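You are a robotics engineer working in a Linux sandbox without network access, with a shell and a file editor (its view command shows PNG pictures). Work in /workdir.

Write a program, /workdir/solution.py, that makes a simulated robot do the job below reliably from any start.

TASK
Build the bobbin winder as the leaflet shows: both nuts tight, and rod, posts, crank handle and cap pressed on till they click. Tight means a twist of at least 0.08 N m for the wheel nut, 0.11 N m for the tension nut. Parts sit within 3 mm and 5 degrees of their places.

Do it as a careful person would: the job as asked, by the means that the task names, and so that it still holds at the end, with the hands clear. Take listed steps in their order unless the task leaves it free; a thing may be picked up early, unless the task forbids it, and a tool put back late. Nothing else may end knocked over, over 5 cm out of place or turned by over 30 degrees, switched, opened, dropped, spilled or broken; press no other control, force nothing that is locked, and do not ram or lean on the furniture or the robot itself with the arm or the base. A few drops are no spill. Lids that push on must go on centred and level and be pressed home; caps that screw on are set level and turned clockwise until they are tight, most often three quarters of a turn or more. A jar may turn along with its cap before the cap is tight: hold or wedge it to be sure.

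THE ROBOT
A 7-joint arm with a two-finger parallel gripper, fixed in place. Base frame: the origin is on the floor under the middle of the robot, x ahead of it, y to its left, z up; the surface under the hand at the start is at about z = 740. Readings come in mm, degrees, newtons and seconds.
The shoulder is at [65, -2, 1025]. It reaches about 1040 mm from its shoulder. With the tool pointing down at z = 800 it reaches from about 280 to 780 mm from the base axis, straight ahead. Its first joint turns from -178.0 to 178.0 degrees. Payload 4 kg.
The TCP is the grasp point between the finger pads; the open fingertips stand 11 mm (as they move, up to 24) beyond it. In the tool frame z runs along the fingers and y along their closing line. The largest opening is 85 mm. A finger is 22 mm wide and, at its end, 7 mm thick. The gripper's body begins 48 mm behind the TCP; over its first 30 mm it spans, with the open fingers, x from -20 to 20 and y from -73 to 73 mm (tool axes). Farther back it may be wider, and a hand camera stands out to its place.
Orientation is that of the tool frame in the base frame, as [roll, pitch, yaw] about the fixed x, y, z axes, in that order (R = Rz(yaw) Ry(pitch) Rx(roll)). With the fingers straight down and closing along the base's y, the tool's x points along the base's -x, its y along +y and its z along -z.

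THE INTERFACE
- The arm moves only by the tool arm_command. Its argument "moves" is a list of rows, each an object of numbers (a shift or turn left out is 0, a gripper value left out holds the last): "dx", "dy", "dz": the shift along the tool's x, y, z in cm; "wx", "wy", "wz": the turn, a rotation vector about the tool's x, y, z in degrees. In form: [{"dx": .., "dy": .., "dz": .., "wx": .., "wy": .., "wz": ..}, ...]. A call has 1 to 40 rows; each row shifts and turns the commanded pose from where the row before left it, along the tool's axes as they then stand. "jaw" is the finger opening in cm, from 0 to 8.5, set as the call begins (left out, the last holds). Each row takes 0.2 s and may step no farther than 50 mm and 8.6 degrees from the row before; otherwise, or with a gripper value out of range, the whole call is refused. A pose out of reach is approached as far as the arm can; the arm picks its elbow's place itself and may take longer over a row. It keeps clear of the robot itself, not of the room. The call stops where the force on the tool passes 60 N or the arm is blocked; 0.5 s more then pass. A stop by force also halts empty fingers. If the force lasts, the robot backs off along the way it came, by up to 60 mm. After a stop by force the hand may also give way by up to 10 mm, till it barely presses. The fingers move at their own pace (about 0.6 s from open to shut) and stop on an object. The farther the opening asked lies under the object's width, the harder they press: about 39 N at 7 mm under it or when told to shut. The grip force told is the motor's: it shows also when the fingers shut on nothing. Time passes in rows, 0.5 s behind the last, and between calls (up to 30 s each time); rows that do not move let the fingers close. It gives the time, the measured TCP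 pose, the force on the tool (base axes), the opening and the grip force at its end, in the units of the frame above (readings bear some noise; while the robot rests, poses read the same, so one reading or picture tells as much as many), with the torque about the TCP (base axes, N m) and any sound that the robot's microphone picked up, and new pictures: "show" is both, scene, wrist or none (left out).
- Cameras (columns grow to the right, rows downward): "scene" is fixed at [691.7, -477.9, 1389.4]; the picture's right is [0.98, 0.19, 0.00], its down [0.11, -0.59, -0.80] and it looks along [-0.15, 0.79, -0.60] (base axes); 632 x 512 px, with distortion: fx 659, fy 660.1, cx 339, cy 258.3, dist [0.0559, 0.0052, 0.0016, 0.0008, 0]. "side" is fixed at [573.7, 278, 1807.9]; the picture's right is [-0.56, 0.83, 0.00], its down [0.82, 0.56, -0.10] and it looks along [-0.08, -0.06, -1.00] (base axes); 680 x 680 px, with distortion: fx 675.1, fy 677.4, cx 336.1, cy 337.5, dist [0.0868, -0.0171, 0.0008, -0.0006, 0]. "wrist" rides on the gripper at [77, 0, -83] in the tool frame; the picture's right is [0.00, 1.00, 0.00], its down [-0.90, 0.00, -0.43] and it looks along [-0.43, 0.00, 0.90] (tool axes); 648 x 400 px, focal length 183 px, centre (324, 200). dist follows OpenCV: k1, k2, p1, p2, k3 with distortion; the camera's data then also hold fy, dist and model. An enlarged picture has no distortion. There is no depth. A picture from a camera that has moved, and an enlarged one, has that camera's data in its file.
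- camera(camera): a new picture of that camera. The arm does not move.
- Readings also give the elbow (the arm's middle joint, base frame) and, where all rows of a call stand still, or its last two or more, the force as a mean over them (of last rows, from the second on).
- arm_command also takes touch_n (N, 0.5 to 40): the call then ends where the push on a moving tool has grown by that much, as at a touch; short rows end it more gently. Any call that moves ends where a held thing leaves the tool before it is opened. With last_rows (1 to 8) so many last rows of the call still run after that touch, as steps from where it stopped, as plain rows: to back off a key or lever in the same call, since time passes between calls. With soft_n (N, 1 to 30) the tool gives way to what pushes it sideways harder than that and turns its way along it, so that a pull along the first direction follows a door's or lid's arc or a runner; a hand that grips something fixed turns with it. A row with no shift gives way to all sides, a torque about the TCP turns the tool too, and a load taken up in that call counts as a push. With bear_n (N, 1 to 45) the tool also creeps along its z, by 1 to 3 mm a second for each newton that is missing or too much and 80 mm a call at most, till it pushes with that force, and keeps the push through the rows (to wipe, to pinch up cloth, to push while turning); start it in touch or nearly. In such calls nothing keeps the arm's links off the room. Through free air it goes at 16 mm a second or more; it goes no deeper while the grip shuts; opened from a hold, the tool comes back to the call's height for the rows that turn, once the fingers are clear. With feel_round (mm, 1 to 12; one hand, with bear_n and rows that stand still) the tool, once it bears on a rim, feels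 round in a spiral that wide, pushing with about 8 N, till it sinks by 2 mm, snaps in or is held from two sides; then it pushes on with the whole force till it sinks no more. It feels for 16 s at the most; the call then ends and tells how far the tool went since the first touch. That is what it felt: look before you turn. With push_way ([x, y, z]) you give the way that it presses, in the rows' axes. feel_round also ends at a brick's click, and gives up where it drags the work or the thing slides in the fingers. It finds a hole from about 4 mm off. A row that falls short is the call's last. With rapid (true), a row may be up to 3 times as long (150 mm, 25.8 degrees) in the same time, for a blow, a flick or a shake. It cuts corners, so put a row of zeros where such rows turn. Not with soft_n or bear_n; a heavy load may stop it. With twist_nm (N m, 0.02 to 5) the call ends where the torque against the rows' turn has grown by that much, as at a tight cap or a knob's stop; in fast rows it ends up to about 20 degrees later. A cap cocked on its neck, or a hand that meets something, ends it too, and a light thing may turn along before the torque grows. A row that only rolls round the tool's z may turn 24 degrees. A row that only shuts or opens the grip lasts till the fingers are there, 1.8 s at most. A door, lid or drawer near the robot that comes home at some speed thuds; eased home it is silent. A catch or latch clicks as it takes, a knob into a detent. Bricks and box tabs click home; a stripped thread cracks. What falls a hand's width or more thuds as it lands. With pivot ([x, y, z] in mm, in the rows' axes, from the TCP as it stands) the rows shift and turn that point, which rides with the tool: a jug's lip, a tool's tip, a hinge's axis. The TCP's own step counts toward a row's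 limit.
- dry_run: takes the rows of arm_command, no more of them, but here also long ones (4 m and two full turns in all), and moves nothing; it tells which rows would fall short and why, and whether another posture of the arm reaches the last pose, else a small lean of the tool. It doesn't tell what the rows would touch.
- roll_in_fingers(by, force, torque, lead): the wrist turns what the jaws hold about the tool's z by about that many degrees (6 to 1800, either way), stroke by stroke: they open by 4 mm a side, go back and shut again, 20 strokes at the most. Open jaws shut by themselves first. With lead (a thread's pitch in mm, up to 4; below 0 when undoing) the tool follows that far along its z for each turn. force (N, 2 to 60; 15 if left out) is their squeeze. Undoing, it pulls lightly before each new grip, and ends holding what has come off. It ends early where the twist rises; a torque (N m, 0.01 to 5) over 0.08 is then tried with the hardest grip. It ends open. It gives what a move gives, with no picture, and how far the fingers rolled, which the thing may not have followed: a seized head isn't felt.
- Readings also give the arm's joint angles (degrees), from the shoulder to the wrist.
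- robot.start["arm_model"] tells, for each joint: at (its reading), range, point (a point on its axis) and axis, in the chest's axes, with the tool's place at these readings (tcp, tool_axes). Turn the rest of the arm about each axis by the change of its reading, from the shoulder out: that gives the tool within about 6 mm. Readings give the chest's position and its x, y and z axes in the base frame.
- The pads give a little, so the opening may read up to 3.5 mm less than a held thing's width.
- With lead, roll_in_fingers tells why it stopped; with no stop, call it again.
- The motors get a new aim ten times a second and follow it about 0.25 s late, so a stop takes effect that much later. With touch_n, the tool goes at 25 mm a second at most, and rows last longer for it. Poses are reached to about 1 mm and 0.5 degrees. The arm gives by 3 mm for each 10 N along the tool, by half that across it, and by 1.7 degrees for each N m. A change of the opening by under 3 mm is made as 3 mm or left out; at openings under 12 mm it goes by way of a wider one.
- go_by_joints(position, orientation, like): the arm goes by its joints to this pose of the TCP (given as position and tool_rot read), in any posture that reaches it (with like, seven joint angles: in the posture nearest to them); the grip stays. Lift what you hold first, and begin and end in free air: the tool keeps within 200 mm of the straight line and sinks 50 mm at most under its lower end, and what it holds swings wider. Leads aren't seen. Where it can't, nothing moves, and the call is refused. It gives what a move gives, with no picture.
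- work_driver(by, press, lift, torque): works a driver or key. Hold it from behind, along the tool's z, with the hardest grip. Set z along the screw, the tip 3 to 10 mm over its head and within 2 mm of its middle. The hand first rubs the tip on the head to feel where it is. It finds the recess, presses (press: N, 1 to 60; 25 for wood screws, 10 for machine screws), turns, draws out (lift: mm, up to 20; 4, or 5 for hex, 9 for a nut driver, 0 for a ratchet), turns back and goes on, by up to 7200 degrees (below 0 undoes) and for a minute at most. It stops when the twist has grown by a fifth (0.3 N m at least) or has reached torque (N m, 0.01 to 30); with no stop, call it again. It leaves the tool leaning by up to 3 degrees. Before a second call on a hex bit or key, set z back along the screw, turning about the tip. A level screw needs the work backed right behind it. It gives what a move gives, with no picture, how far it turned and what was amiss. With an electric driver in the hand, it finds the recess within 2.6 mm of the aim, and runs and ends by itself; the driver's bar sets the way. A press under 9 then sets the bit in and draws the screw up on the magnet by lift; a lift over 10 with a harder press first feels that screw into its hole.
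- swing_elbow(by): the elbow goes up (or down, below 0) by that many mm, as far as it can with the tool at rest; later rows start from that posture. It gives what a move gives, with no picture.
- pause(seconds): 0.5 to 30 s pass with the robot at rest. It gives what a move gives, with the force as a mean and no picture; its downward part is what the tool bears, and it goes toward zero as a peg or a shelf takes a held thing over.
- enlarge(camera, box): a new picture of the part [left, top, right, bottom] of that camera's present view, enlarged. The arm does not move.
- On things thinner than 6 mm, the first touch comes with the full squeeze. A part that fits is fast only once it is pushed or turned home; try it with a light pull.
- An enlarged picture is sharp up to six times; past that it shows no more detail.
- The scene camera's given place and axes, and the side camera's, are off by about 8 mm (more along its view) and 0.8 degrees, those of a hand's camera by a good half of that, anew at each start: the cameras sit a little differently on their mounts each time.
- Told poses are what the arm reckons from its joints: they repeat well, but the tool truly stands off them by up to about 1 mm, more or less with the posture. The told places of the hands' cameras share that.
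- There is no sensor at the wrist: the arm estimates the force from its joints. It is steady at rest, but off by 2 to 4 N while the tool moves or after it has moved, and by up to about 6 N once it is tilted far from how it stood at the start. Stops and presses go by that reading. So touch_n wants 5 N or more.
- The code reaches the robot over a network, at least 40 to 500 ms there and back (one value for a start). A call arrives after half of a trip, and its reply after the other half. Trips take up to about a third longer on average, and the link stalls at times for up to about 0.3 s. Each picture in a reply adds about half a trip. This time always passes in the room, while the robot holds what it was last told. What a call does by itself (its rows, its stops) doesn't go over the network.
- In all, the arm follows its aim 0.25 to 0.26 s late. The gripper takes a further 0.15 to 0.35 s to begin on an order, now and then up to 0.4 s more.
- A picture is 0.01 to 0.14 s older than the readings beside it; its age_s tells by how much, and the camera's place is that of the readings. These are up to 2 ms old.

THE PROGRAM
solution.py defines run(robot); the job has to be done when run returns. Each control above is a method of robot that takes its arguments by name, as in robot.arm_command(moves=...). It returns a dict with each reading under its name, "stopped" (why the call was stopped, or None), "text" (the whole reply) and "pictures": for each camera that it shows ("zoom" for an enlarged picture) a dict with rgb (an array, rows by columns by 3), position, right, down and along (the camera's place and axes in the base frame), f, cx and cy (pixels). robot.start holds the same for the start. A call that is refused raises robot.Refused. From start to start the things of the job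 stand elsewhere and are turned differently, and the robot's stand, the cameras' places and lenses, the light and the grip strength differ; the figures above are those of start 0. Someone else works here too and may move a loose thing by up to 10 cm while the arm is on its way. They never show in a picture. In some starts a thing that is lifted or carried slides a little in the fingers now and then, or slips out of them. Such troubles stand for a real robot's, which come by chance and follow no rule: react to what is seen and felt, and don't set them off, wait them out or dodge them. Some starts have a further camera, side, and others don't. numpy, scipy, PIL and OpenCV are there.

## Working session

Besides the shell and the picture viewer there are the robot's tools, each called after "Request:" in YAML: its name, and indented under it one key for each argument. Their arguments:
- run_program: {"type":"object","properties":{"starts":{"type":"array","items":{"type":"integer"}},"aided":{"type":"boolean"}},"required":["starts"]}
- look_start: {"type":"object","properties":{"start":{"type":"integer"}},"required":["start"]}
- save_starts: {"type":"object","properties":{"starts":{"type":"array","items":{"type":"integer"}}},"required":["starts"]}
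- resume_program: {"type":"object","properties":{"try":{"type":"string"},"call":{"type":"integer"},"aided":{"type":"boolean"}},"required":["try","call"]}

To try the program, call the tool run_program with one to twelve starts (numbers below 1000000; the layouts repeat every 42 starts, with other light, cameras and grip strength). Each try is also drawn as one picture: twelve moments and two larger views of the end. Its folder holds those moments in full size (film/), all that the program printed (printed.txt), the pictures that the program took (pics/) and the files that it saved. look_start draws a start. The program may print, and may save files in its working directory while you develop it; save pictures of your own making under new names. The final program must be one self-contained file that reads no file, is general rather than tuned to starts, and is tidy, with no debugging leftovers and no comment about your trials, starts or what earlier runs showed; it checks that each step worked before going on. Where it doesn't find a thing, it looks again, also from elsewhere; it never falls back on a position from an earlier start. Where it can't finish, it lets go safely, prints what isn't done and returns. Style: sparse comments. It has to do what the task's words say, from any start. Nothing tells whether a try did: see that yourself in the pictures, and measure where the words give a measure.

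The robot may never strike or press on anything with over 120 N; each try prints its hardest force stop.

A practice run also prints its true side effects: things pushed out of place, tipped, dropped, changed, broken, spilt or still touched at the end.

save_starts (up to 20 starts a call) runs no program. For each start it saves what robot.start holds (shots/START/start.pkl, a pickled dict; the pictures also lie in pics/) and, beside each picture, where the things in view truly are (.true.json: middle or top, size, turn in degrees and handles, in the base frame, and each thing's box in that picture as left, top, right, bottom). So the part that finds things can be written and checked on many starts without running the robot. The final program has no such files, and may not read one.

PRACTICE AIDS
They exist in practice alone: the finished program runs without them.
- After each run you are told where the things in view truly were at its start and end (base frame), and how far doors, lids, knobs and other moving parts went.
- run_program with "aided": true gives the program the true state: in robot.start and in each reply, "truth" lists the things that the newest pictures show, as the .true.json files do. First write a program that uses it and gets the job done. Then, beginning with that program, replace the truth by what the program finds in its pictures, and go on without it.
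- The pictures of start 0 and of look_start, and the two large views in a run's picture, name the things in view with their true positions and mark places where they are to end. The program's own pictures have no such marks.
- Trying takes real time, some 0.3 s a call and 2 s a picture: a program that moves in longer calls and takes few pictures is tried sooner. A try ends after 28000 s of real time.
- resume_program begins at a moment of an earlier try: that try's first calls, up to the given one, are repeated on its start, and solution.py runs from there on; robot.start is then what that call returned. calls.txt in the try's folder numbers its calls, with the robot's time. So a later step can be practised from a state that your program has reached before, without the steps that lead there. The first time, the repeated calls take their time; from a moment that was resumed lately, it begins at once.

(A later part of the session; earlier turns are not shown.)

```bash
cd /workdir && ls && wc -l src/*.py dev/*.py && cat src/10_geometry.py src/20_shapes.py
```

```text
dev
pics
runs
shots
solution.py
src
start0
   117 src/10_geometry.py
   217 src/20_shapes.py
    73 src/30_hand.py
   154 src/40_vision.py
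   195 src/50_arm.py
    82 src/60_room.py
    69 src/70_pilot.py
    65 src/75_survey.py
     6 dev/build.py
    15 dev/cal0.py
    19 dev/cal1.py
    47 dev/core0.py
    19 dev/k.py
    16 dev/leaf.py
   994 dev/lib.py
    38 dev/meas.py
    28 dev/meas2.py
    28 dev/meas3.py
    13 dev/mont.py
    17 dev/ortho.py
    46 dev/prof.py
    20 dev/prof2.py
    14 dev/stat.py
    17 dev/t1.py
    12 dev/t2.py
     6 dev/trace.py
    56 dev/vis0.py
     8 dev/wrap.py
    71 dev/x0.py
    10 dev/x1.py
  2472 total
"""Builds the bobbin winder of the leaflet. Lengths are in mm, angles in degrees."""
import functools
import itertools

import cv2
import numpy as np
from scipy import ndimage
from scipy.spatial.transform import Rotation

X, Y, Z = np.eye(3)
LEVEL = X + Y
norm = np.linalg.norm


class Setback(Exception):
    """A step went wrong and may be tried again."""


# ---------------------------------------------------------------- geometry

def unit(v):
    v = np.asarray(v, float)
    return v / (norm(v, axis=-1, keepdims=True) + 1e-12)


def angle(a, b):
    return np.degrees(np.arccos(np.clip((unit(a) * unit(b)).sum(-1), -1, 1)))


def wrap(degrees):
    return (degrees + 180) % 360 - 180


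def bearing(v):
    return np.degrees(np.arctan2(v[1], v[0]))


def turn(axis, degrees):
    return Rotation.from_rotvec(np.radians(degrees)[..., None] * unit(axis)).as_matrix()


def swing(a, b):
    """The least rotation that takes direction a to direction b."""
    return turn(np.cross(a, b) + 1e-9 * X, angle(a, b))


def frame(place=(0, 0, 0), rotation=np.eye(3)):
    pose = np.zeros(np.broadcast_shapes(np.shape(place)[:-1], rotation.shape[:-2]) + (4, 4))
    pose[..., :3, :3], pose[..., :3, 3], pose[..., 3, 3] = rotation, place, 1
    return pose


def inv(pose):
    return frame(-pose[:3, :3].T @ pose[:3, 3], pose[:3, :3].T)


def carry(pose, points):
    return np.asarray(points) @ pose[:3, :3].T + pose[:3, 3]


def shifted(pose, by):
    return frame(by) @ pose


def twist(x):
    return frame(x[:3], Rotation.from_rotvec(np.radians(x[3:6])).as_matrix())


def about(point, rotation):
    return frame(point - rotation @ point, rotation)


def grid(*axes):
    return np.stack(np.meshgrid(*axes, indexing="ij"), -1).reshape(-1, len(axes)).astype(float)


def span(reach, step):
    return np.arange(-round(reach / step), round(reach / step) + 1) * step


HALF_TURN = frame(rotation=turn(Z, 180))


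class Solid:
    """A box, or a cylinder along its z."""

    def __init__(self, pose, half, is_round=False):
        self.pose, self.half, self.is_round = pose, np.asarray(half, float), is_round
        self.back = inv(pose)

    def distance(self, points):
        x, y, z = np.abs(carry(self.back, points)).T
        if self.is_round:
            x, y = np.hypot(x, y), y - 1e3
        x, y, z = x - self.half[0], y - self.half[1], z - self.half[2]
        outside = np.sqrt(np.maximum(x, 0) ** 2 + np.maximum(y, 0) ** 2 + np.maximum(z, 0) ** 2)
        return outside + np.minimum(np.maximum(np.maximum(x, y), z), 0)

    def hides(self, eye, points, grow=0.0):
        start = carry(self.back, eye)
        way = carry(self.back, points) - start + 1e-9
        half = self.half + grow
        a, b = (-half - start) / way, (half - start) / way
        enter, leave = np.minimum(a, b).max(1), np.maximum(a, b).min(1)
        if self.is_round:
            square = (way[:, :2] ** 2).sum(1)
            middle = -(way[:, :2] @ start[:2]) / square
            root = np.sqrt(np.maximum(middle ** 2 - (start[:2] @ start[:2] - half[0] ** 2) / square, 0))
            enter, leave = np.maximum(enter, middle - root), np.minimum(leave, middle + root)
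        return (enter < leave) & (enter < 1) & (leave > 0)


def hidden(solids, eye, points, grow=0.0):
    mask = np.zeros(len(points), bool)
    for solid in solids:
        mask |= solid.hides(eye, points, grow)
    return mask
# ---------------------------------------------------------------- the kit

def circle(radius, z, count):
    a = np.arange(count) * 2 * np.pi / count
    return (np.column_stack([radius * np.cos(a), radius * np.sin(a), np.full(count, z)]),
            np.column_stack([-np.sin(a), np.cos(a), np.zeros(count)]))


def stroke(a, b, step):
    count = max(1, round(norm(b - a) / step))
    points = a + (np.arange(count)[:, None] + 0.5) / count * (b - a)
    return points, np.tile(unit(b - a), (count, 1)), np.full(count, norm(b - a) / count)


def joined(pieces):
    return tuple(np.concatenate(column) for column in zip(*pieces))


class Shape:
    """Gives its outline as points, tangents and lengths, and its bulk as solids."""
    extras = ()

    def edges(self, eye, step):
        pieces = [self.own_edges(eye, step)]
        for shape, offset in self.extras:
            points, tangents, lengths = shape.edges(eye - offset, min(step, 1.0))
            pieces.append((points + offset, tangents, lengths))
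        return joined(pieces)

    def solids(self, pose):
        return self.own_solids(pose) + [
            solid for shape, offset in self.extras for solid in shape.solids(pose @ frame(offset))]


class Turned(Shape):
    """A body of revolution; its profile of (radius, height) runs out, up and in again."""
    CELL = 0.1

    def __init__(self, name, profile, bulk=None, grip=None, tint=None, either_way=False,
                 marks=(), extras=()):
        self.name, self.tint, self.either_way = name, tint, either_way
        self.marks, self.extras = marks, extras
        self.profile = np.array(profile, float)
        self.radius, self.height = self.profile.max(0)
        self.bulk = bulk or [(self.radius, 0, self.height)]
        self.grip = grip or self.bulk[0]
        self.reach = np.hypot(self.radius, self.height / 2)
        along = np.roll(self.profile, -1, 0) - self.profile
        self.normals = unit(along[:, ::-1] * [1, -1])
        cells = np.round(self.profile / self.CELL).astype(np.int32) + [0, 5]
        section = np.zeros(cells.max(0)[::-1] + 5, np.uint8)
        self.section = cv2.erode(cv2.fillPoly(section, [cells], 1), np.ones((5, 5))) > 0

    def own_solids(self, pose):
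        return [Solid(pose @ frame(Z * (low + high) / 2), (r, r, (high - low) / 2), True)
                for r, low, high in self.bulk]

    def covered(self, eye, points):
        steps = np.cumsum(np.linspace(0.5, max(0.8, self.reach / 12), 40))
        probes = points[:, None] + unit(eye - points)[:, None] * steps[:, None]
        rows = np.clip(probes[..., 2] / self.CELL + 5.5, 0, len(self.section) - 1)
        columns = np.minimum(np.hypot(probes[..., 0], probes[..., 1]) / self.CELL + 0.5,
                             self.section.shape[1] - 1)
        return self.section[rows.astype(int), columns.astype(int)].any(1)

    def own_edges(self, eye, step):
        off, pieces = np.hypot(*eye[:2]) + 1e-6, []
        creases = zip(self.profile, np.roll(self.normals, 1, 0), self.normals)
        for (r, z), before, after in [*creases, *((mark, (1, 0), (1, 0.6)) for mark in self.marks)]:
            if r < 1:
                continue
            count = max(12, round(2 * np.pi * r / step))
            points, tangents = circle(r, z, count)
            out = points[:, :2] @ eye[:2] / r - r
            a, b = (n[0] * out + n[1] * (eye[2] - z) > 0 for n in (before, after))
            weight = np.where(a & b, 0.6 * (angle(before, after) > 28), a | b) * 2 * np.pi * r / count
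            pieces.append((points[weight > 0], tangents[weight > 0], weight[weight > 0]))
        for low, high, n in zip(self.profile, np.roll(self.profile, -1, 0), self.normals):
            cosine = (low[0] - n[1] * (eye[2] - low[1]) / n[0]) / off if n[0] > 0.3 else 2
            if abs(cosine) < 1 and norm(high - low) > 1.5:
                for a in np.arctan2(eye[1], eye[0]) + np.arccos(cosine) * np.array([-1, 1]):
                    ends = [np.array([r * np.cos(a), r * np.sin(a), z]) for r, z in (low, high)]
                    pieces.append(stroke(*ends, step))
        points, tangents, lengths = joined(pieces)
        seen = ~self.covered(eye, points)
        return points[seen], tangents[seen], lengths[seen]

    def skin(self, step):
        """Points over the sides and ends of the bulk."""
        rings = [(r, z) for r, low, high in self.bulk
                 for z in np.linspace(low, high, 2 + int((high - low) / step))]
        rings += [(s, z) for r, low, high in self.bulk for z in (low, high)
                  for s in np.arange(r - step, 0, -step)]
        return np.vstack([circle(r, z, max(4, round(2 * np.pi * r / step)))[0] for r, z in rings])

    def lowest(self, rise):
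        """Height of the lowest point over the origin, when the axis has this upward part."""
        return (self.profile @ [-np.sqrt(max(0, 1 - rise ** 2)), rise]).min()


class Slab(Shape):
    """A plate whose origin is the middle of its top."""

    def __init__(self, name, half, thickness, holes=(), extras=()):
        self.name, self.half, self.thickness = name, np.array(half, float), thickness
        self.holes, self.extras = holes, extras
        self.corners = np.array([[-1, -1, 0], [1, -1, 0], [1, 1, 0], [-1, 1, 0]]) * [*self.half, 0]

    def own_solids(self, pose):
        return [Solid(pose @ frame(-Z * self.thickness / 2), (*self.half, self.thickness / 2))]

    def own_edges(self, eye, step):
        pieces = []
        for a, b in zip(self.corners, np.roll(self.corners, -1, 0)):
            slant = unit(a + b) @ unit(eye - (a + b) / 2)
            # A side face seen as a sliver blurs with the edge above it.
            if not 0 < slant < 0.12 or self.thickness < 5:
                points, tangents, lengths = stroke(a, b, 3 * step)
                pieces.append((points, tangents, lengths / 3))
        for x, y, r in self.holes:
            points, tangents = circle(r, 0, 24)
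            pieces.append((points + [x, y, 0], tangents, np.full(24, r / 4)))
        return joined(pieces)


def ring(outer, bore, height, bevel=0.8):
    top = height - bevel
    return [(bore, bevel), (bore + bevel, 0), (outer - bevel, 0), (outer, bevel),
            (outer, top), (outer - bevel, height), (bore + bevel, height), (bore, top)]


def pin(radius, height, bevel=1.0):
    return Turned("pin", [(0, 0), (radius, 0), (radius, height - bevel),
                          (radius - bevel, height), (0, height)])


CRANK = np.array([39.0, 0, 12])
CRANK_PIN = pin(3.5, 14)
COLLAR = Turned("brass collar", ring(10.5, 5.3, 10), tint="brass", either_way=True)
WHEEL = Turned("drive wheel", [(5.25, 0), (49, 0), (50, 1), (50, 11), (49, 12), (27, 12), (24, 6.4),
                               (14.1, 6.4), (14.1, 25), (13.1, 26), (5.25, 26)],
               bulk=[(50, 0, 12), (14, 12, 26)], grip=(14, 12, 25), tint="red",
               extras=[(CRANK_PIN, CRANK)])
SPINDLE = Turned("tyred spindle", [(5.25, 0), (9, 0), (10.6, 0.8), (11.5, 3), (11.5, 9), (10.6, 11.2),
                                   (9, 12), (9, 35), (8, 36), (2.8, 36), (2.8, 47), (1.8, 48), (0, 48),
                                   (0, 24), (5.25, 24)],
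                 bulk=[(11.5, 0, 12), (9, 12, 36), (2.8, 36, 48)], grip=(9, 12, 35), tint="steel")
HANDLE = Turned("crank handle", [(3.7, 0.8), (4.5, 0), (7, 0), (8, 1), (8, 29.6), (5.6, 32), (0, 32),
                                 (0, 16), (3.7, 16)], grip=(8, 1, 30), tint="wood")
WHEEL_NUT = Turned("wheel nut", ring(13, 3.3, 13), tint="black", either_way=True)
DISC = Turned("tension disc", [(3.3, 0), (12.5, 1.5), (12.5, 3.3), (3.3, 4.8)],
              grip=(12.5, 1.5, 3.3), tint="steel", either_way=True)
SPRING = Turned("tension spring", [(5.5, 0), (6.8, 0), (6.8, 16), (5.5, 16)], tint="steel",
                either_way=True, marks=[(6.8, z) for z in (2.7, 5.3, 8, 10.7, 13.3)])
TENSION_NUT = Turned("tension nut", ring(11, 3.3, 13), tint="brass", either_way=True)
RED_POST = Turned("red post", [(0, 0), (4, 0), (5, 1), (5, 12), (8, 12), (8, 68), (6, 70), (0, 70)],
                  bulk=[(5, 0, 12), (8, 12, 70)], grip=(8, 12, 68), tint="red")
GUIDE = Turned("white post", [(0, 0), (2.2, 0), (3, 0.8), (3, 12), (7, 12), (7, 34), (3.6, 37), (7, 40),
                              (7, 46.3), (5.2, 48), (0, 48)],
               bulk=[(3, 0, 12), (7, 12, 48)], grip=(7, 12, 34), tint="steel")
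ROD = Turned("spool rod", [(0, 0), (3, 0), (4, 1), (4, 12), (8, 12), (8, 18), (3.2, 18), (3.2, 95),
                           (2.2, 96), (0, 96)],
             bulk=[(4, 0, 12), (8, 12, 18), (3.2, 18, 96)], grip=(3.2, 18, 95), tint="steel")
SEAT = Turned("spool seat", ring(22, 3.6, 9), tint="black", either_way=True)
SPOOL = Turned("large spool", [(3.6, 0.8), (4.4, 0), (19.2, 0), (20, 0.8), (20, 3), (19, 3), (19, 55),
                               (20, 55), (20, 57.2), (19.2, 58), (4.4, 58), (3.6, 57.2)],
               tint="thread", either_way=True)
CAP = Turned("cap", [(3.4, 0.8), (4.2, 0), (11.4, 0), (12, 0.6), (12, 12), (11.6, 13.3), (10.6, 14.4),
                     (9, 15), (0, 16), (0, 11), (3.4, 11)], grip=(12, 0.5, 12.5), tint="blue")
BOBBIN = Turned("metal bobbin", [(3, 0), (12.7, 0), (12.7, 1), (4.5, 1), (4.5, 10), (12.7, 10),
                                 (12.7, 11), (3, 11)], tint="blue", either_way=True)

AXLE_AT, SPINDLE_AT, STUD_AT = np.array([[92.0, 8, 0], [30.3, 8, 0], [-62, -42, 0]])
ROD_AT, GUIDE_AT, RED_POST_AT = np.array([[-108.0, 36, 0], [-122, -42, 0], [-4, -26, 0]])
PEGS_AT = np.array([[-50.0, 46, 0], [-8, 50, 0]])
AXLE = Turned("axle", [(0, 0), (5, 0), (5, 36.5), (4, 37.5), (3, 37.5), (3, 47.5), (2, 48.5), (0, 48.5)],
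              bulk=[(5, 0, 37.5), (3, 37.5, 48.5)])
STUD = Turned("stud", [(0, 0), (7, 0), (7, 6.5), (6, 7.5), (3, 7.5), (3, 45.6), (2, 46.6), (0, 46.6)],
              bulk=[(7, 0, 7.5), (3, 7.5, 46.6)])
SPINDLE_PIN, PEG = pin(5, 29.6, 1.5), pin(2.8, 12)
BASE = Slab("winder base", (150, 70), 22,
            holes=[(*ROD_AT[:2], 4.3), (*GUIDE_AT[:2], 3.25), (*RED_POST_AT[:2], 5.25)],
            extras=[(AXLE, AXLE_AT), (SPINDLE_PIN, SPINDLE_AT), (STUD, STUD_AT),
                    (PEG, PEGS_AT[0]), (PEG, PEGS_AT[1])])
RACK_SLOTS = [(DISC, (0, -116, 8)), (DISC, (58, -116, 8)),
              (ROD, (-58, 116, -12)), (RED_POST, (58, 116, -12))]
RACK = Slab("rack", (85, 145), 16, holes=[(0, 116, 3.3)],
            extras=[(pin(6, 8, 0.1), np.array([x, -116.0, 0])) for x in (0, 58)])
LEAFLET, LEAFLET_SLOPE = Slab("leaflet", (210, 148.5), 3), 64
TABLE, TABLE_HEIGHT = Slab("table", (422, 298), 30), 740.0

KIT = [COLLAR, COLLAR, WHEEL, SPINDLE, HANDLE, WHEEL_NUT, DISC, DISC, SPRING, TENSION_NUT,
       RED_POST, GUIDE, ROD, SEAT, SPOOL, CAP, BOBBIN, BOBBIN, BOBBIN]


class Thing:
    def __init__(self, shape, pose):
        self.shape, self.pose = shape, pose

    @property
    def place(self):
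        return self.pose[:3, 3]

    @property
    def axis(self):
        return self.pose[:3, 2]

    @property
    def middle(self):
        return self.place + self.axis * self.shape.height / 2

    def solids(self):
        return self.shape.solids(self.pose)

    def inset(self, points):
        """How far points lie within a slab's outline."""
        return (self.shape.half - np.abs(carry(inv(self.pose), points)[..., :2])).min(-1)
```

```bash
cd /workdir && cat src/30_hand.py src/40_vision.py src/50_arm.py
```

```text
# ---------------------------------------------------------------- the hand's shape

LENS = frame((77, -0.4, -82.55), turn(Y, -25.487) @ turn(Z, 90))
WIDE_OPEN = 85.0
PAD_HALF, PAD_LENGTH = 11.0, 37.0


def tip_reach(opening):
    """How far the fingertips stand beyond the TCP."""
    return np.interp(opening, [0, 12, 25, 40, 60, 85], [24.2, 24.5, 24.0, 22.4, 18.9, 11.1])


def hand_boxes(opening):
    """Lower and upper corners of the hand's boxes in the tool frame; the first four are fingers."""
    h, tip = opening / 2, tip_reach(opening)
    paired = [((-11, h, tip - 38), (11, h + 7, tip)),
              ((-9, h + 7, tip - 45), (9, h + 13.5, tip - 5)),
              ((-14, h + 1, tip - 60), (14, h + 31, tip - 39)),
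              ((-20, max(h - 14, h / 2 + 2), -92), (20, max(64, h + 31), tip - 56))]
    boxes = []
    for (x0, y0, z0), (x1, y1, z1) in paired:
        boxes += [((x0, y0, z0), (x1, y1, z1)), ((x0, -y1, z0), (x1, -y0, z1))]
    boxes += [((-20, -42, -100), (20, 42, -48)), ((-53, -17, -116), (-30, 17, -81)),
              ((60, -22, -114), (95, 22, -82)), ((30, -42, -162), (75, 42, -135)),
              ((-38, -38, -200), (38, 38, -98)), ((-46, -46, -360), (46, 46, -200))]
    return np.array(boxes, float)


def hand_solids(pose, opening):
    """The part of the hand that its camera sees."""
    return [Solid(pose @ frame((low + high) / 2), (high - low) / 2)
            for low, high in hand_boxes(opening)[:9]]


@functools.lru_cache(maxsize=None)
def hand_skin(opening):
    """For each box of the hand, points over it and the extra room that it wants."""
    pieces = []
    for k, (low, high) in enumerate(hand_boxes(opening)):
        step, extra = (4, 0) if k < 4 else (9, 3) if k < 11 else (20, 10)
        box = grid(*(np.linspace(a, b, 2 + int((b - a) / step)) for a, b in zip(low, high)))
        pieces.append((box[(np.isclose(box, low) | np.isclose(box, high)).any(1)], extra))
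    return pieces


class Body:
    """What moves with the tool: the hand at some opening and the thing that it holds."""

    def __init__(self, opening, held=None):
        self.pieces = list(hand_skin(round(opening)))
        if held:
            self.pieces.append((carry(held.pose, held.shape.skin(6)), 0))
        self.centres = np.array([points.mean(0) for points, _ in self.pieces])
        self.radii = np.array([norm(points - points.mean(0), axis=1).max() + extra
                               for points, extra in self.pieces])

    def lowest(self, pose):
        return min(carry(pose, points)[:, 2].min() for points, _ in self.pieces)

    def gap(self, poses, solids, enough):
        """The least distance to the solids over these poses, told up to enough."""
        poses = np.reshape(poses, (-1, 4, 4))
        turns, places = np.swapaxes(poses[:, :3, :3], 1, 2), poses[:, None, :3, 3]
        centres = (self.centres @ turns + places).reshape(-1, 3)
        for solid in solids:
            near = solid.distance(centres).reshape(len(poses), -1) < self.radii + enough
            for k in np.flatnonzero(near.any(0)):
                points, extra = self.pieces[k]
                points = (points @ turns[near[:, k]] + places[near[:, k]]).reshape(-1, 3)
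                enough = min(enough, solid.distance(points).min() - extra)
                if enough < 0:
                    return enough
        return enough
# ---------------------------------------------------------------- pictures

class View:
    """A picture with the pose of its camera and the solids that stand in its way."""

    def __init__(self, rgb, pose, focal, centre, blinds=()):
        self.rgb, self.pose, self.focal, self.centre = rgb, pose, focal, np.asarray(centre, float)
        self.blinds, self.source = list(blinds), self

    @property
    def eye(self):
        return self.pose[:3, 3]

    def tone(self):
        return cv2.GaussianBlur(16 * np.sqrt(self.rgb.astype(np.float32) + 12), (0, 0), 0.7)

    def grain(self):
        """Edge direction as (cos 2a, sin 2a), faded where the edge drowns in noise."""
        gx, gy = (cv2.Sobel(self.tone, cv2.CV_32F, *order) / 8 for order in ((1, 0), (0, 1)))
        xx, yy, xy = (cv2.GaussianBlur((a * b).sum(2), (0, 0), 0.8)
                      for a, b in ((gx, gx), (gy, gy), (gx, gy)))
        power = xx + yy
        floor = 3 * np.median(power[::3, ::3]) + 4 + 0.5 * cv2.GaussianBlur(power, (0, 0), 2.5)
        return np.dstack([xx - yy, 2 * xy]) / (power + floor)[..., None]

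    def pixels(self, local):
        return self.centre + self.focal * local[..., :2] / np.maximum(local[..., 2:], 1)

    def project(self, points):
        return self.pixels(carry(inv(self.pose), points))

    def within(self, pixels, margin=2):
        size = np.array(self.rgb.shape[1::-1])
        return ((pixels > margin) & (pixels < size - 1 - margin)).all(-1)

    def shows(self, points, solids=()):
        return (self.source.within(self.source.project(points))
                & ~hidden(self.blinds, self.eye, points, 0.6) & ~hidden(solids, self.eye, points))

    def patch(self, point, radius, scale):
        """The view turned to face a point, at so many pixels to the mm there."""
        way = carry(inv(self.pose), point)
        rotation, focal, half = swing(Z, way), scale * norm(way), int(radius * scale)
        fine = 2 if focal * way[2] < 0.6 * self.focal * norm(way) else 1
        size = (2 * half + 1) * fine
        old = np.array([[self.focal, 0, self.centre[0]], [0, self.focal, self.centre[1]], [0, 0, 1]])
        new = np.array([[1, 0, (1 - size) / 2], [0, 1, (1 - size) / 2], [0, 0, focal * fine]])
        rgb = cv2.warpPerspective(self.rgb, old @ rotation @ new, (size, size),
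                                  flags=cv2.WARP_INVERSE_MAP | cv2.INTER_CUBIC,
                                  borderMode=cv2.BORDER_REPLICATE)
        rgb = cv2.resize(rgb, (2 * half + 1,) * 2, interpolation=cv2.INTER_AREA)
        view = View(rgb, self.pose @ frame(rotation=rotation), focal, (half, half), self.blinds)
        view.source = self
        return view


def sample(image, pixels):
    pixels = pixels.astype(np.float32)
    return cv2.remap(image, pixels[..., 0], pixels[..., 1], cv2.INTER_LINEAR,
                     borderMode=cv2.BORDER_REPLICATE)


class Trace:
    """The edges of a shape as one view should show them."""

    def __init__(self, shape, pose, view, solids=(), step=1.0):
        points, tangents, lengths = shape.edges(carry(inv(pose), view.eye), step)
        seen = view.shows(carry(pose, points), solids)
        self.view, self.points, self.lengths = view, points[seen], lengths[seen]
        self.share = self.lengths.sum() / max(lengths.sum(), 1e-9)
        self.pixels = view.project(carry(pose, self.points))
        along = view.project(carry(pose, self.points + 0.1 * tangents[seen])) - self.pixels
        self.across = unit(along)[:, ::-1] * [1, -1]

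    def support(self, shifts=np.zeros((1, 1, 2))):
        """Length of outline that the picture bears out, for each shift in pixels."""
        if not len(self.points):
            return np.zeros(len(shifts))
        x, y = self.across.T
        wanted = np.column_stack([x * x - y * y, 2 * x * y]) * self.lengths[:, None]
        found = sample(self.view.grain, self.pixels + shifts)
        return found.reshape(len(shifts), -1) @ wanted.ravel().astype(np.float32)

    def offsets(self, reach):
        """Distance across the outline to the best edge in the picture, and that edge's weight."""
        steps = np.arange(-int(reach) - 2, int(reach) + 3)
        line = self.pixels[:, None] + steps[:, None] * self.across[:, None]
        along = self.across[:, None, ::-1] * [1, -1]
        tones = sum(sample(self.view.tone, line + a * along) for a in (-1.5, 0, 1.5)) / 3
        slope = norm(tones[:, 2:] - tones[:, :-2], axis=2) / 2
        mid, steps = slope[:, 1:-1], steps[2:-2]
        peak = (mid >= slope[:, :-2]) & (mid > slope[:, 2:])
        best = (peak * mid / (mid + 8) * np.exp(-0.85 * (steps / reach) ** 2)).argmax(1)
        rows = np.arange(len(best))
        a, b, c = (slope[rows, best + k] for k in range(3))
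        offset = steps[best] + np.clip(0.5 * (a - c) / np.minimum(a - 2 * b + c, -1e-6), -0.5, 0.5)
        return offset, peak[rows, best] * b * b / (b * b + 25) * self.lengths


def fit_edges(shape, views, placing, spread, reaches, solids=(), mounting=None):
    """Finds x so that the shape at placing(x) lies on the pictures' edges; spread is x's prior."""
    spread = np.asarray(spread, float)
    x = np.zeros(len(spread))
    told, prior = [view.pose for view in views], np.diag(1 / spread ** 2)
    mounting = mounting or (lambda x: np.eye(4))
    for reach in reaches:
        rows = []
        nudged = [(placing(x + d), mounting(x + d)) for d in 0.01 * np.eye(len(x))]
        for view, camera in zip(views, told):
            trace = Trace(shape, placing(x), view, solids)
            if len(trace.points) > 3:
                moved = [view.pixels(carry(inv(camera @ mount) @ pose, trace.points))
                         for pose, mount in nudged]
                slopes = ((moved - trace.pixels) * trace.across).sum(2).T / 0.01
                rows.append((slopes, *trace.offsets(reach)))
        if not rows:
            break
        slopes, offsets, weights = joined(rows)
        step = np.zeros(len(x))
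        for scale in (0.7, 0.7, 0.4, 0.3, 0.3, 0.3):
            robust = weights / (1 + ((offsets - slopes @ step) / (scale * reach)) ** 2) ** 2
            step = np.linalg.solve(slopes.T * robust @ slopes + prior,
                                   slopes.T * robust @ offsets - prior @ x)
        x += step
        for view, camera in zip(views, told):
            view.pose = camera @ mounting(x)
    return x


def agreement(shape, pose, views, solids=()):
    """Share of the outline in view that the pictures bear out."""
    traces = [Trace(shape, pose, view, solids) for view in views]
    return sum(t.support()[0] for t in traces) / (sum(t.lengths.sum() for t in traces) + 5)


def slid(pose):
    """Placing by a shift and a turn about the vertical."""
    return lambda x: frame(pose[:3, 3] + x[:3], turn(Z, x[3]) @ pose[:3, :3])


def best_shift(shape, pose, views, shifts, solids=(), step=1.0, exact=False):
    """Of these shifts, the one that the pictures bear out best: support, length in view, shift."""
    total, length = np.zeros(len(shifts)), 0.0
    for view in views:
        trace = Trace(shape, pose, view, solids, step)
        if len(trace.points):
            points = carry(pose, trace.points if exact else trace.points.mean(0, keepdims=True))
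            total += np.concatenate([
                trace.support(view.project(points + some[:, None]) - view.project(points))
                for some in np.array_split(shifts, 1 + len(shifts) // 2000)])
            length += trace.lengths.sum()
    return total.max(), length, shifts[total.argmax()]
# ---------------------------------------------------------------- the arm

SHOULDER = np.array([60.0, 0, 1024.9])
UPPER_ARM, FOREARM, HAND_LENGTH = 420.8, 314.3, 309.5


def pointing_down(yaw):
    """Tool axes with the fingers down and the camera's side toward this bearing."""
    return turn(Z, yaw) @ np.diag([1.0, -1, -1])


def posture(poses):
    """Joint angles with the elbow up; NaN out of reach."""
    wrist = poses[..., :3, 3] - HAND_LENGTH * poses[..., :3, 2] - SHOULDER
    cosine = ((wrist ** 2).sum(-1) - UPPER_ARM ** 2 - FOREARM ** 2) / (2 * UPPER_ARM * FOREARM)
    elbow = np.arccos(np.where(np.abs(cosine) < 1, cosine, np.nan))
    slew = np.arctan2(wrist[..., 1], wrist[..., 0])
    lift = (np.arctan2(norm(wrist[..., :2], axis=-1), wrist[..., 2])
            - np.arctan2(FOREARM * np.sin(elbow), UPPER_ARM + FOREARM * np.cos(elbow)))
    forearm = turn(Z, np.degrees(slew)) @ turn(Y, np.degrees(np.nan_to_num(lift + elbow)))
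    m = np.swapaxes(forearm, -1, -2) @ poses[..., :3, :3] * [-1, -1, 1]
    return np.degrees(np.stack([slew, lift, 0 * slew, elbow, -np.arctan2(m[..., 1, 2], m[..., 0, 2]),
                                np.arccos(np.clip(m[..., 2, 2], -1, 1)),
                                -np.arctan2(m[..., 2, 1], -m[..., 2, 0])], -1))


def tool_axes(joints):
    q = joints.T
    return turn(Z, q[0]) @ turn(Y, q[1] + q[3]) @ turn(Z, -q[4]) @ turn(Y, q[5]) @ turn(Z, 180 - q[6])


def strain(poses):
    """Near 0 for easy poses, 1 and more near the joints' limits, infinite past them."""
    q = posture(poses)
    slack = np.stack([(q[..., 3] - 16) / 25, (138 - q[..., 3]) / 10, (105 - np.abs(q[..., 4])) / 50,
                      (q[..., 5] - 16) / 20, (111 - q[..., 5]) / 10,
                      (152 - np.abs(q[..., 6])) / 40], -1)
    return np.where((slack > 0).all(-1), (np.clip(1 - slack, 0, 1) ** 2).sum(-1), np.inf)


def within_reach(poses):
    """Poses moved level, toward or away from the robot, till the elbow can bend to them."""
    wrist = poses[..., :3, 3] - HAND_LENGTH * poses[..., :3, 2] - SHOULDER
    level, length = wrist * LEVEL, np.clip(norm(wrist, axis=-1, keepdims=True), 275, 729)
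    return shifted(poses, unit(level) * np.sqrt(length ** 2 - wrist[..., 2:] ** 2) - level)


def outward(point):
    return unit((point - SHOULDER) * LEVEL)


def leaning(point, roll, lean):
    """Tool axes at a point: rolled from the easiest turn, with the fingers leaning outward."""
    return turn(np.cross(outward(point), Z), lean) @ pointing_down(bearing(outward(point)) + roll)


def between(a, b, step=30.0, step_turn=8.0, count=1):
    """Poses along the straight way from a, which is left out, to b."""
    way = b[:3, 3] - a[:3, 3]
    spin = Rotation.from_matrix(a[:3, :3].T @ b[:3, :3]).as_rotvec()
    count = max(count, int(np.ceil(max(norm(way) / step, np.degrees(norm(spin)) / step_turn))))
    shares = np.arange(1, count + 1)[:, None] / count
    return frame(a[:3, 3] + shares * way, a[:3, :3] @ Rotation.from_rotvec(shares * spin).as_matrix())


def sweep(a, b, bow=0.0, step=42.0, step_turn=7.5):
    """Poses from a, which is left out, round the robot to b, drawn in midway by the bow."""
    start, end = posture(a), posture(b)
    if np.isnan(start + end).any():
        return between(a, b, step, step_turn)
    near, far = a[:3, 3] - SHOULDER, b[:3, 3] - SHOULDER
    slew = wrap(bearing(far) - bearing(near))
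    way = turn(Z, -slew) @ far - near

    def along(shares):
        s = shares[:, None]
        places = near + s * way - bow * np.sin(np.pi * s) * outward(a[:3, 3])
        places = SHOULDER + (turn(Z, slew * shares) @ places[..., None])[..., 0]
        return within_reach(frame(places, tool_axes(start + s * (end - start))))

    shares = np.linspace(0, 1, 61)
    poses = along(shares)
    turns = Rotation.from_matrix(poses[:, :3, :3])
    lengths = np.maximum(norm(np.diff(poses[:, :3, 3], axis=0), axis=1) / step,
                         np.degrees((turns[:-1].inv() * turns[1:]).magnitude()) / step_turn)
    gone = np.append(0, np.cumsum(lengths + 1e-9))
    return along(np.interp(np.linspace(0, gone[-1], int(gone[-1]) + 2)[1:], gone, shares))


class Arm:
    """The robot's controls, with the commanded pose (aim) kept beside the measured one."""

    def __init__(self, robot):
        self.robot, self.mount, self.clicks = robot, np.eye(4), 0
        self.note(robot.start)
        self.aim = self.pose
        picture = robot.start["pictures"]["wrist"]
        self.focal, self.centre = picture["f"], np.array([picture["cx"], picture["cy"]], float)
        self.size = np.array(picture["rgb"].shape[1::-1])

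    def note(self, reply):
        rotation = Rotation.from_euler("xyz", reply["tool_rot"], degrees=True)
        self.pose = frame(reply["position"], rotation.as_matrix())
        self.joints, self.opening = np.array(reply["joint angles"]), reply["grip_width"]
        self.force, self.squeeze = np.array(reply["ft_force"]), reply["gripper_force"]
        self.stopped, self.text = reply["stopped"], reply["text"]
        return reply

    def follow(self, poses, **options):
        """Goes through these poses, a row each; tells whether it got to the last."""
        for first in range(0, len(poses), 40):
            way = np.array([self.aim, *poses[first:first + 40]])
            rows = []
            for a, b in zip(way, way[1:]):
                step = inv(a) @ b
                spin = Rotation.from_matrix(step[:3, :3]).as_rotvec(degrees=True)
                rows.append(dict(zip(("dx", "dy", "dz", "wx", "wy", "wz"),
                                     map(float, (*step[:3, 3] / 10, *spin)))))
            self.note(self.robot.arm_command(moves=rows, **options))
            self.aim = way[-1]
            if "out of reach" in self.text:
                self.aim = self.pose
                return False
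            if self.stopped:
                fine = np.vstack([between(a, b, 0.1, 0.1) for a, b in zip(way, way[1:])])
                self.aim = fine[norm((fine - self.pose) * [20, 20, 20, 1], axis=(1, 2)).argmin()]
                return False
        return True

    def glide(self, poses, **options):
        """Follows poses through free air, where the measured pose tells how the aim has drifted."""
        if not self.follow(poses, **options):
            raise Setback(self.stopped or "a pose was out of reach")
        self.aim = between(self.aim, self.pose, count=3)[0]

    def line(self, pose, step=30.0, **options):
        return self.follow(between(self.aim, pose, step), **options)

    def shift(self, by, step=30.0, **options):
        return self.line(shifted(self.aim, by), step, **options)

    def jaw(self, opening):
        self.note(self.robot.arm_command(moves=[{}], jaw=float(np.clip(opening, 0, WIDE_OPEN)) / 10))

    def go_by_joints(self, pose):
        like = posture(pose)
        euler = Rotation.from_matrix(pose[:3, :3]).as_euler("xyz", degrees=True)
        try:
            self.note(self.robot.go_by_joints(
                position=pose[:3, 3].tolist(), orientation=euler.tolist(),
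                like=(self.joints if np.isnan(like).any() else like).tolist()))
        except self.robot.Refused:
            return False
        self.aim = self.pose if self.stopped else pose
        return not self.stopped

    def picture(self, middle=None, zoom=1.0):
        if zoom <= 1:
            shot = self.robot.camera(camera="wrist")["pictures"]["wrist"]
        else:
            half = self.size / (2 * min(zoom, 6))
            middle = np.clip(middle, half, self.size - half)
            box = [round(v) for v in (*(middle - half), *(middle + half))]
            shot = self.robot.enlarge(camera="wrist", box=box)["pictures"]["zoom"]
        told = camera_pose(shot)
        self.pose = told @ inv(LENS)
        return View(shot["rgb"], told @ self.mount, shot["f"], (shot["cx"] - 0.5, shot["cy"] - 0.5),
                    hand_solids(self.pose, self.opening))

    def look(self, point, radius):
        """An enlarged picture of a ball round this point."""
        ball = point + radius * unit(grid([-1, 0, 1], [-1, 0, 1], [-1, 0, 1]))
        local = carry(inv(self.pose @ LENS @ self.mount), ball)
        pixels = self.centre + self.focal * local[:, :2] / np.maximum(local[:, 2:], 1)
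        low, high = pixels.min(0), pixels.max(0)
        return self.picture((low + high) / 2, (self.size / (high - low)).min())

    def panorama(self, points, zoom=4):
        """The whole picture, pieced together from enlarged ones where it shows these points."""
        whole = self.picture()
        rgb = cv2.resize(whole.rgb, None, fx=zoom, fy=zoom)
        (width, height), tile = self.size, self.size // zoom
        pixels = whole.project(points[whole.shows(points)])
        for column, row in np.unique(pixels // tile, axis=0).astype(int):
            sharp = self.picture((np.array([column, row]) + 0.5) * tile, zoom).rgb
            piece = rgb[row * height:(row + 1) * height, column * width:(column + 1) * width]
            sharp = cv2.resize(sharp, (width, height)).astype(np.float32)
            gain = (cv2.blur(piece.astype(np.float32), (91, 91)) + 2) / (cv2.blur(sharp, (91, 91)) + 2)
            piece[:] = np.clip(sharp * gain + 0.5, 0, 255)
        return View(rgb, whole.pose, zoom * whole.focal, zoom * (whole.centre + 0.5) - 0.5, whole.blinds)


def camera_pose(shot):
    u, _, vt = np.linalg.svd(np.column_stack([shot["right"], shot["down"], shot["along"]]))
    return frame(shot["position"], u @ vt)
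```

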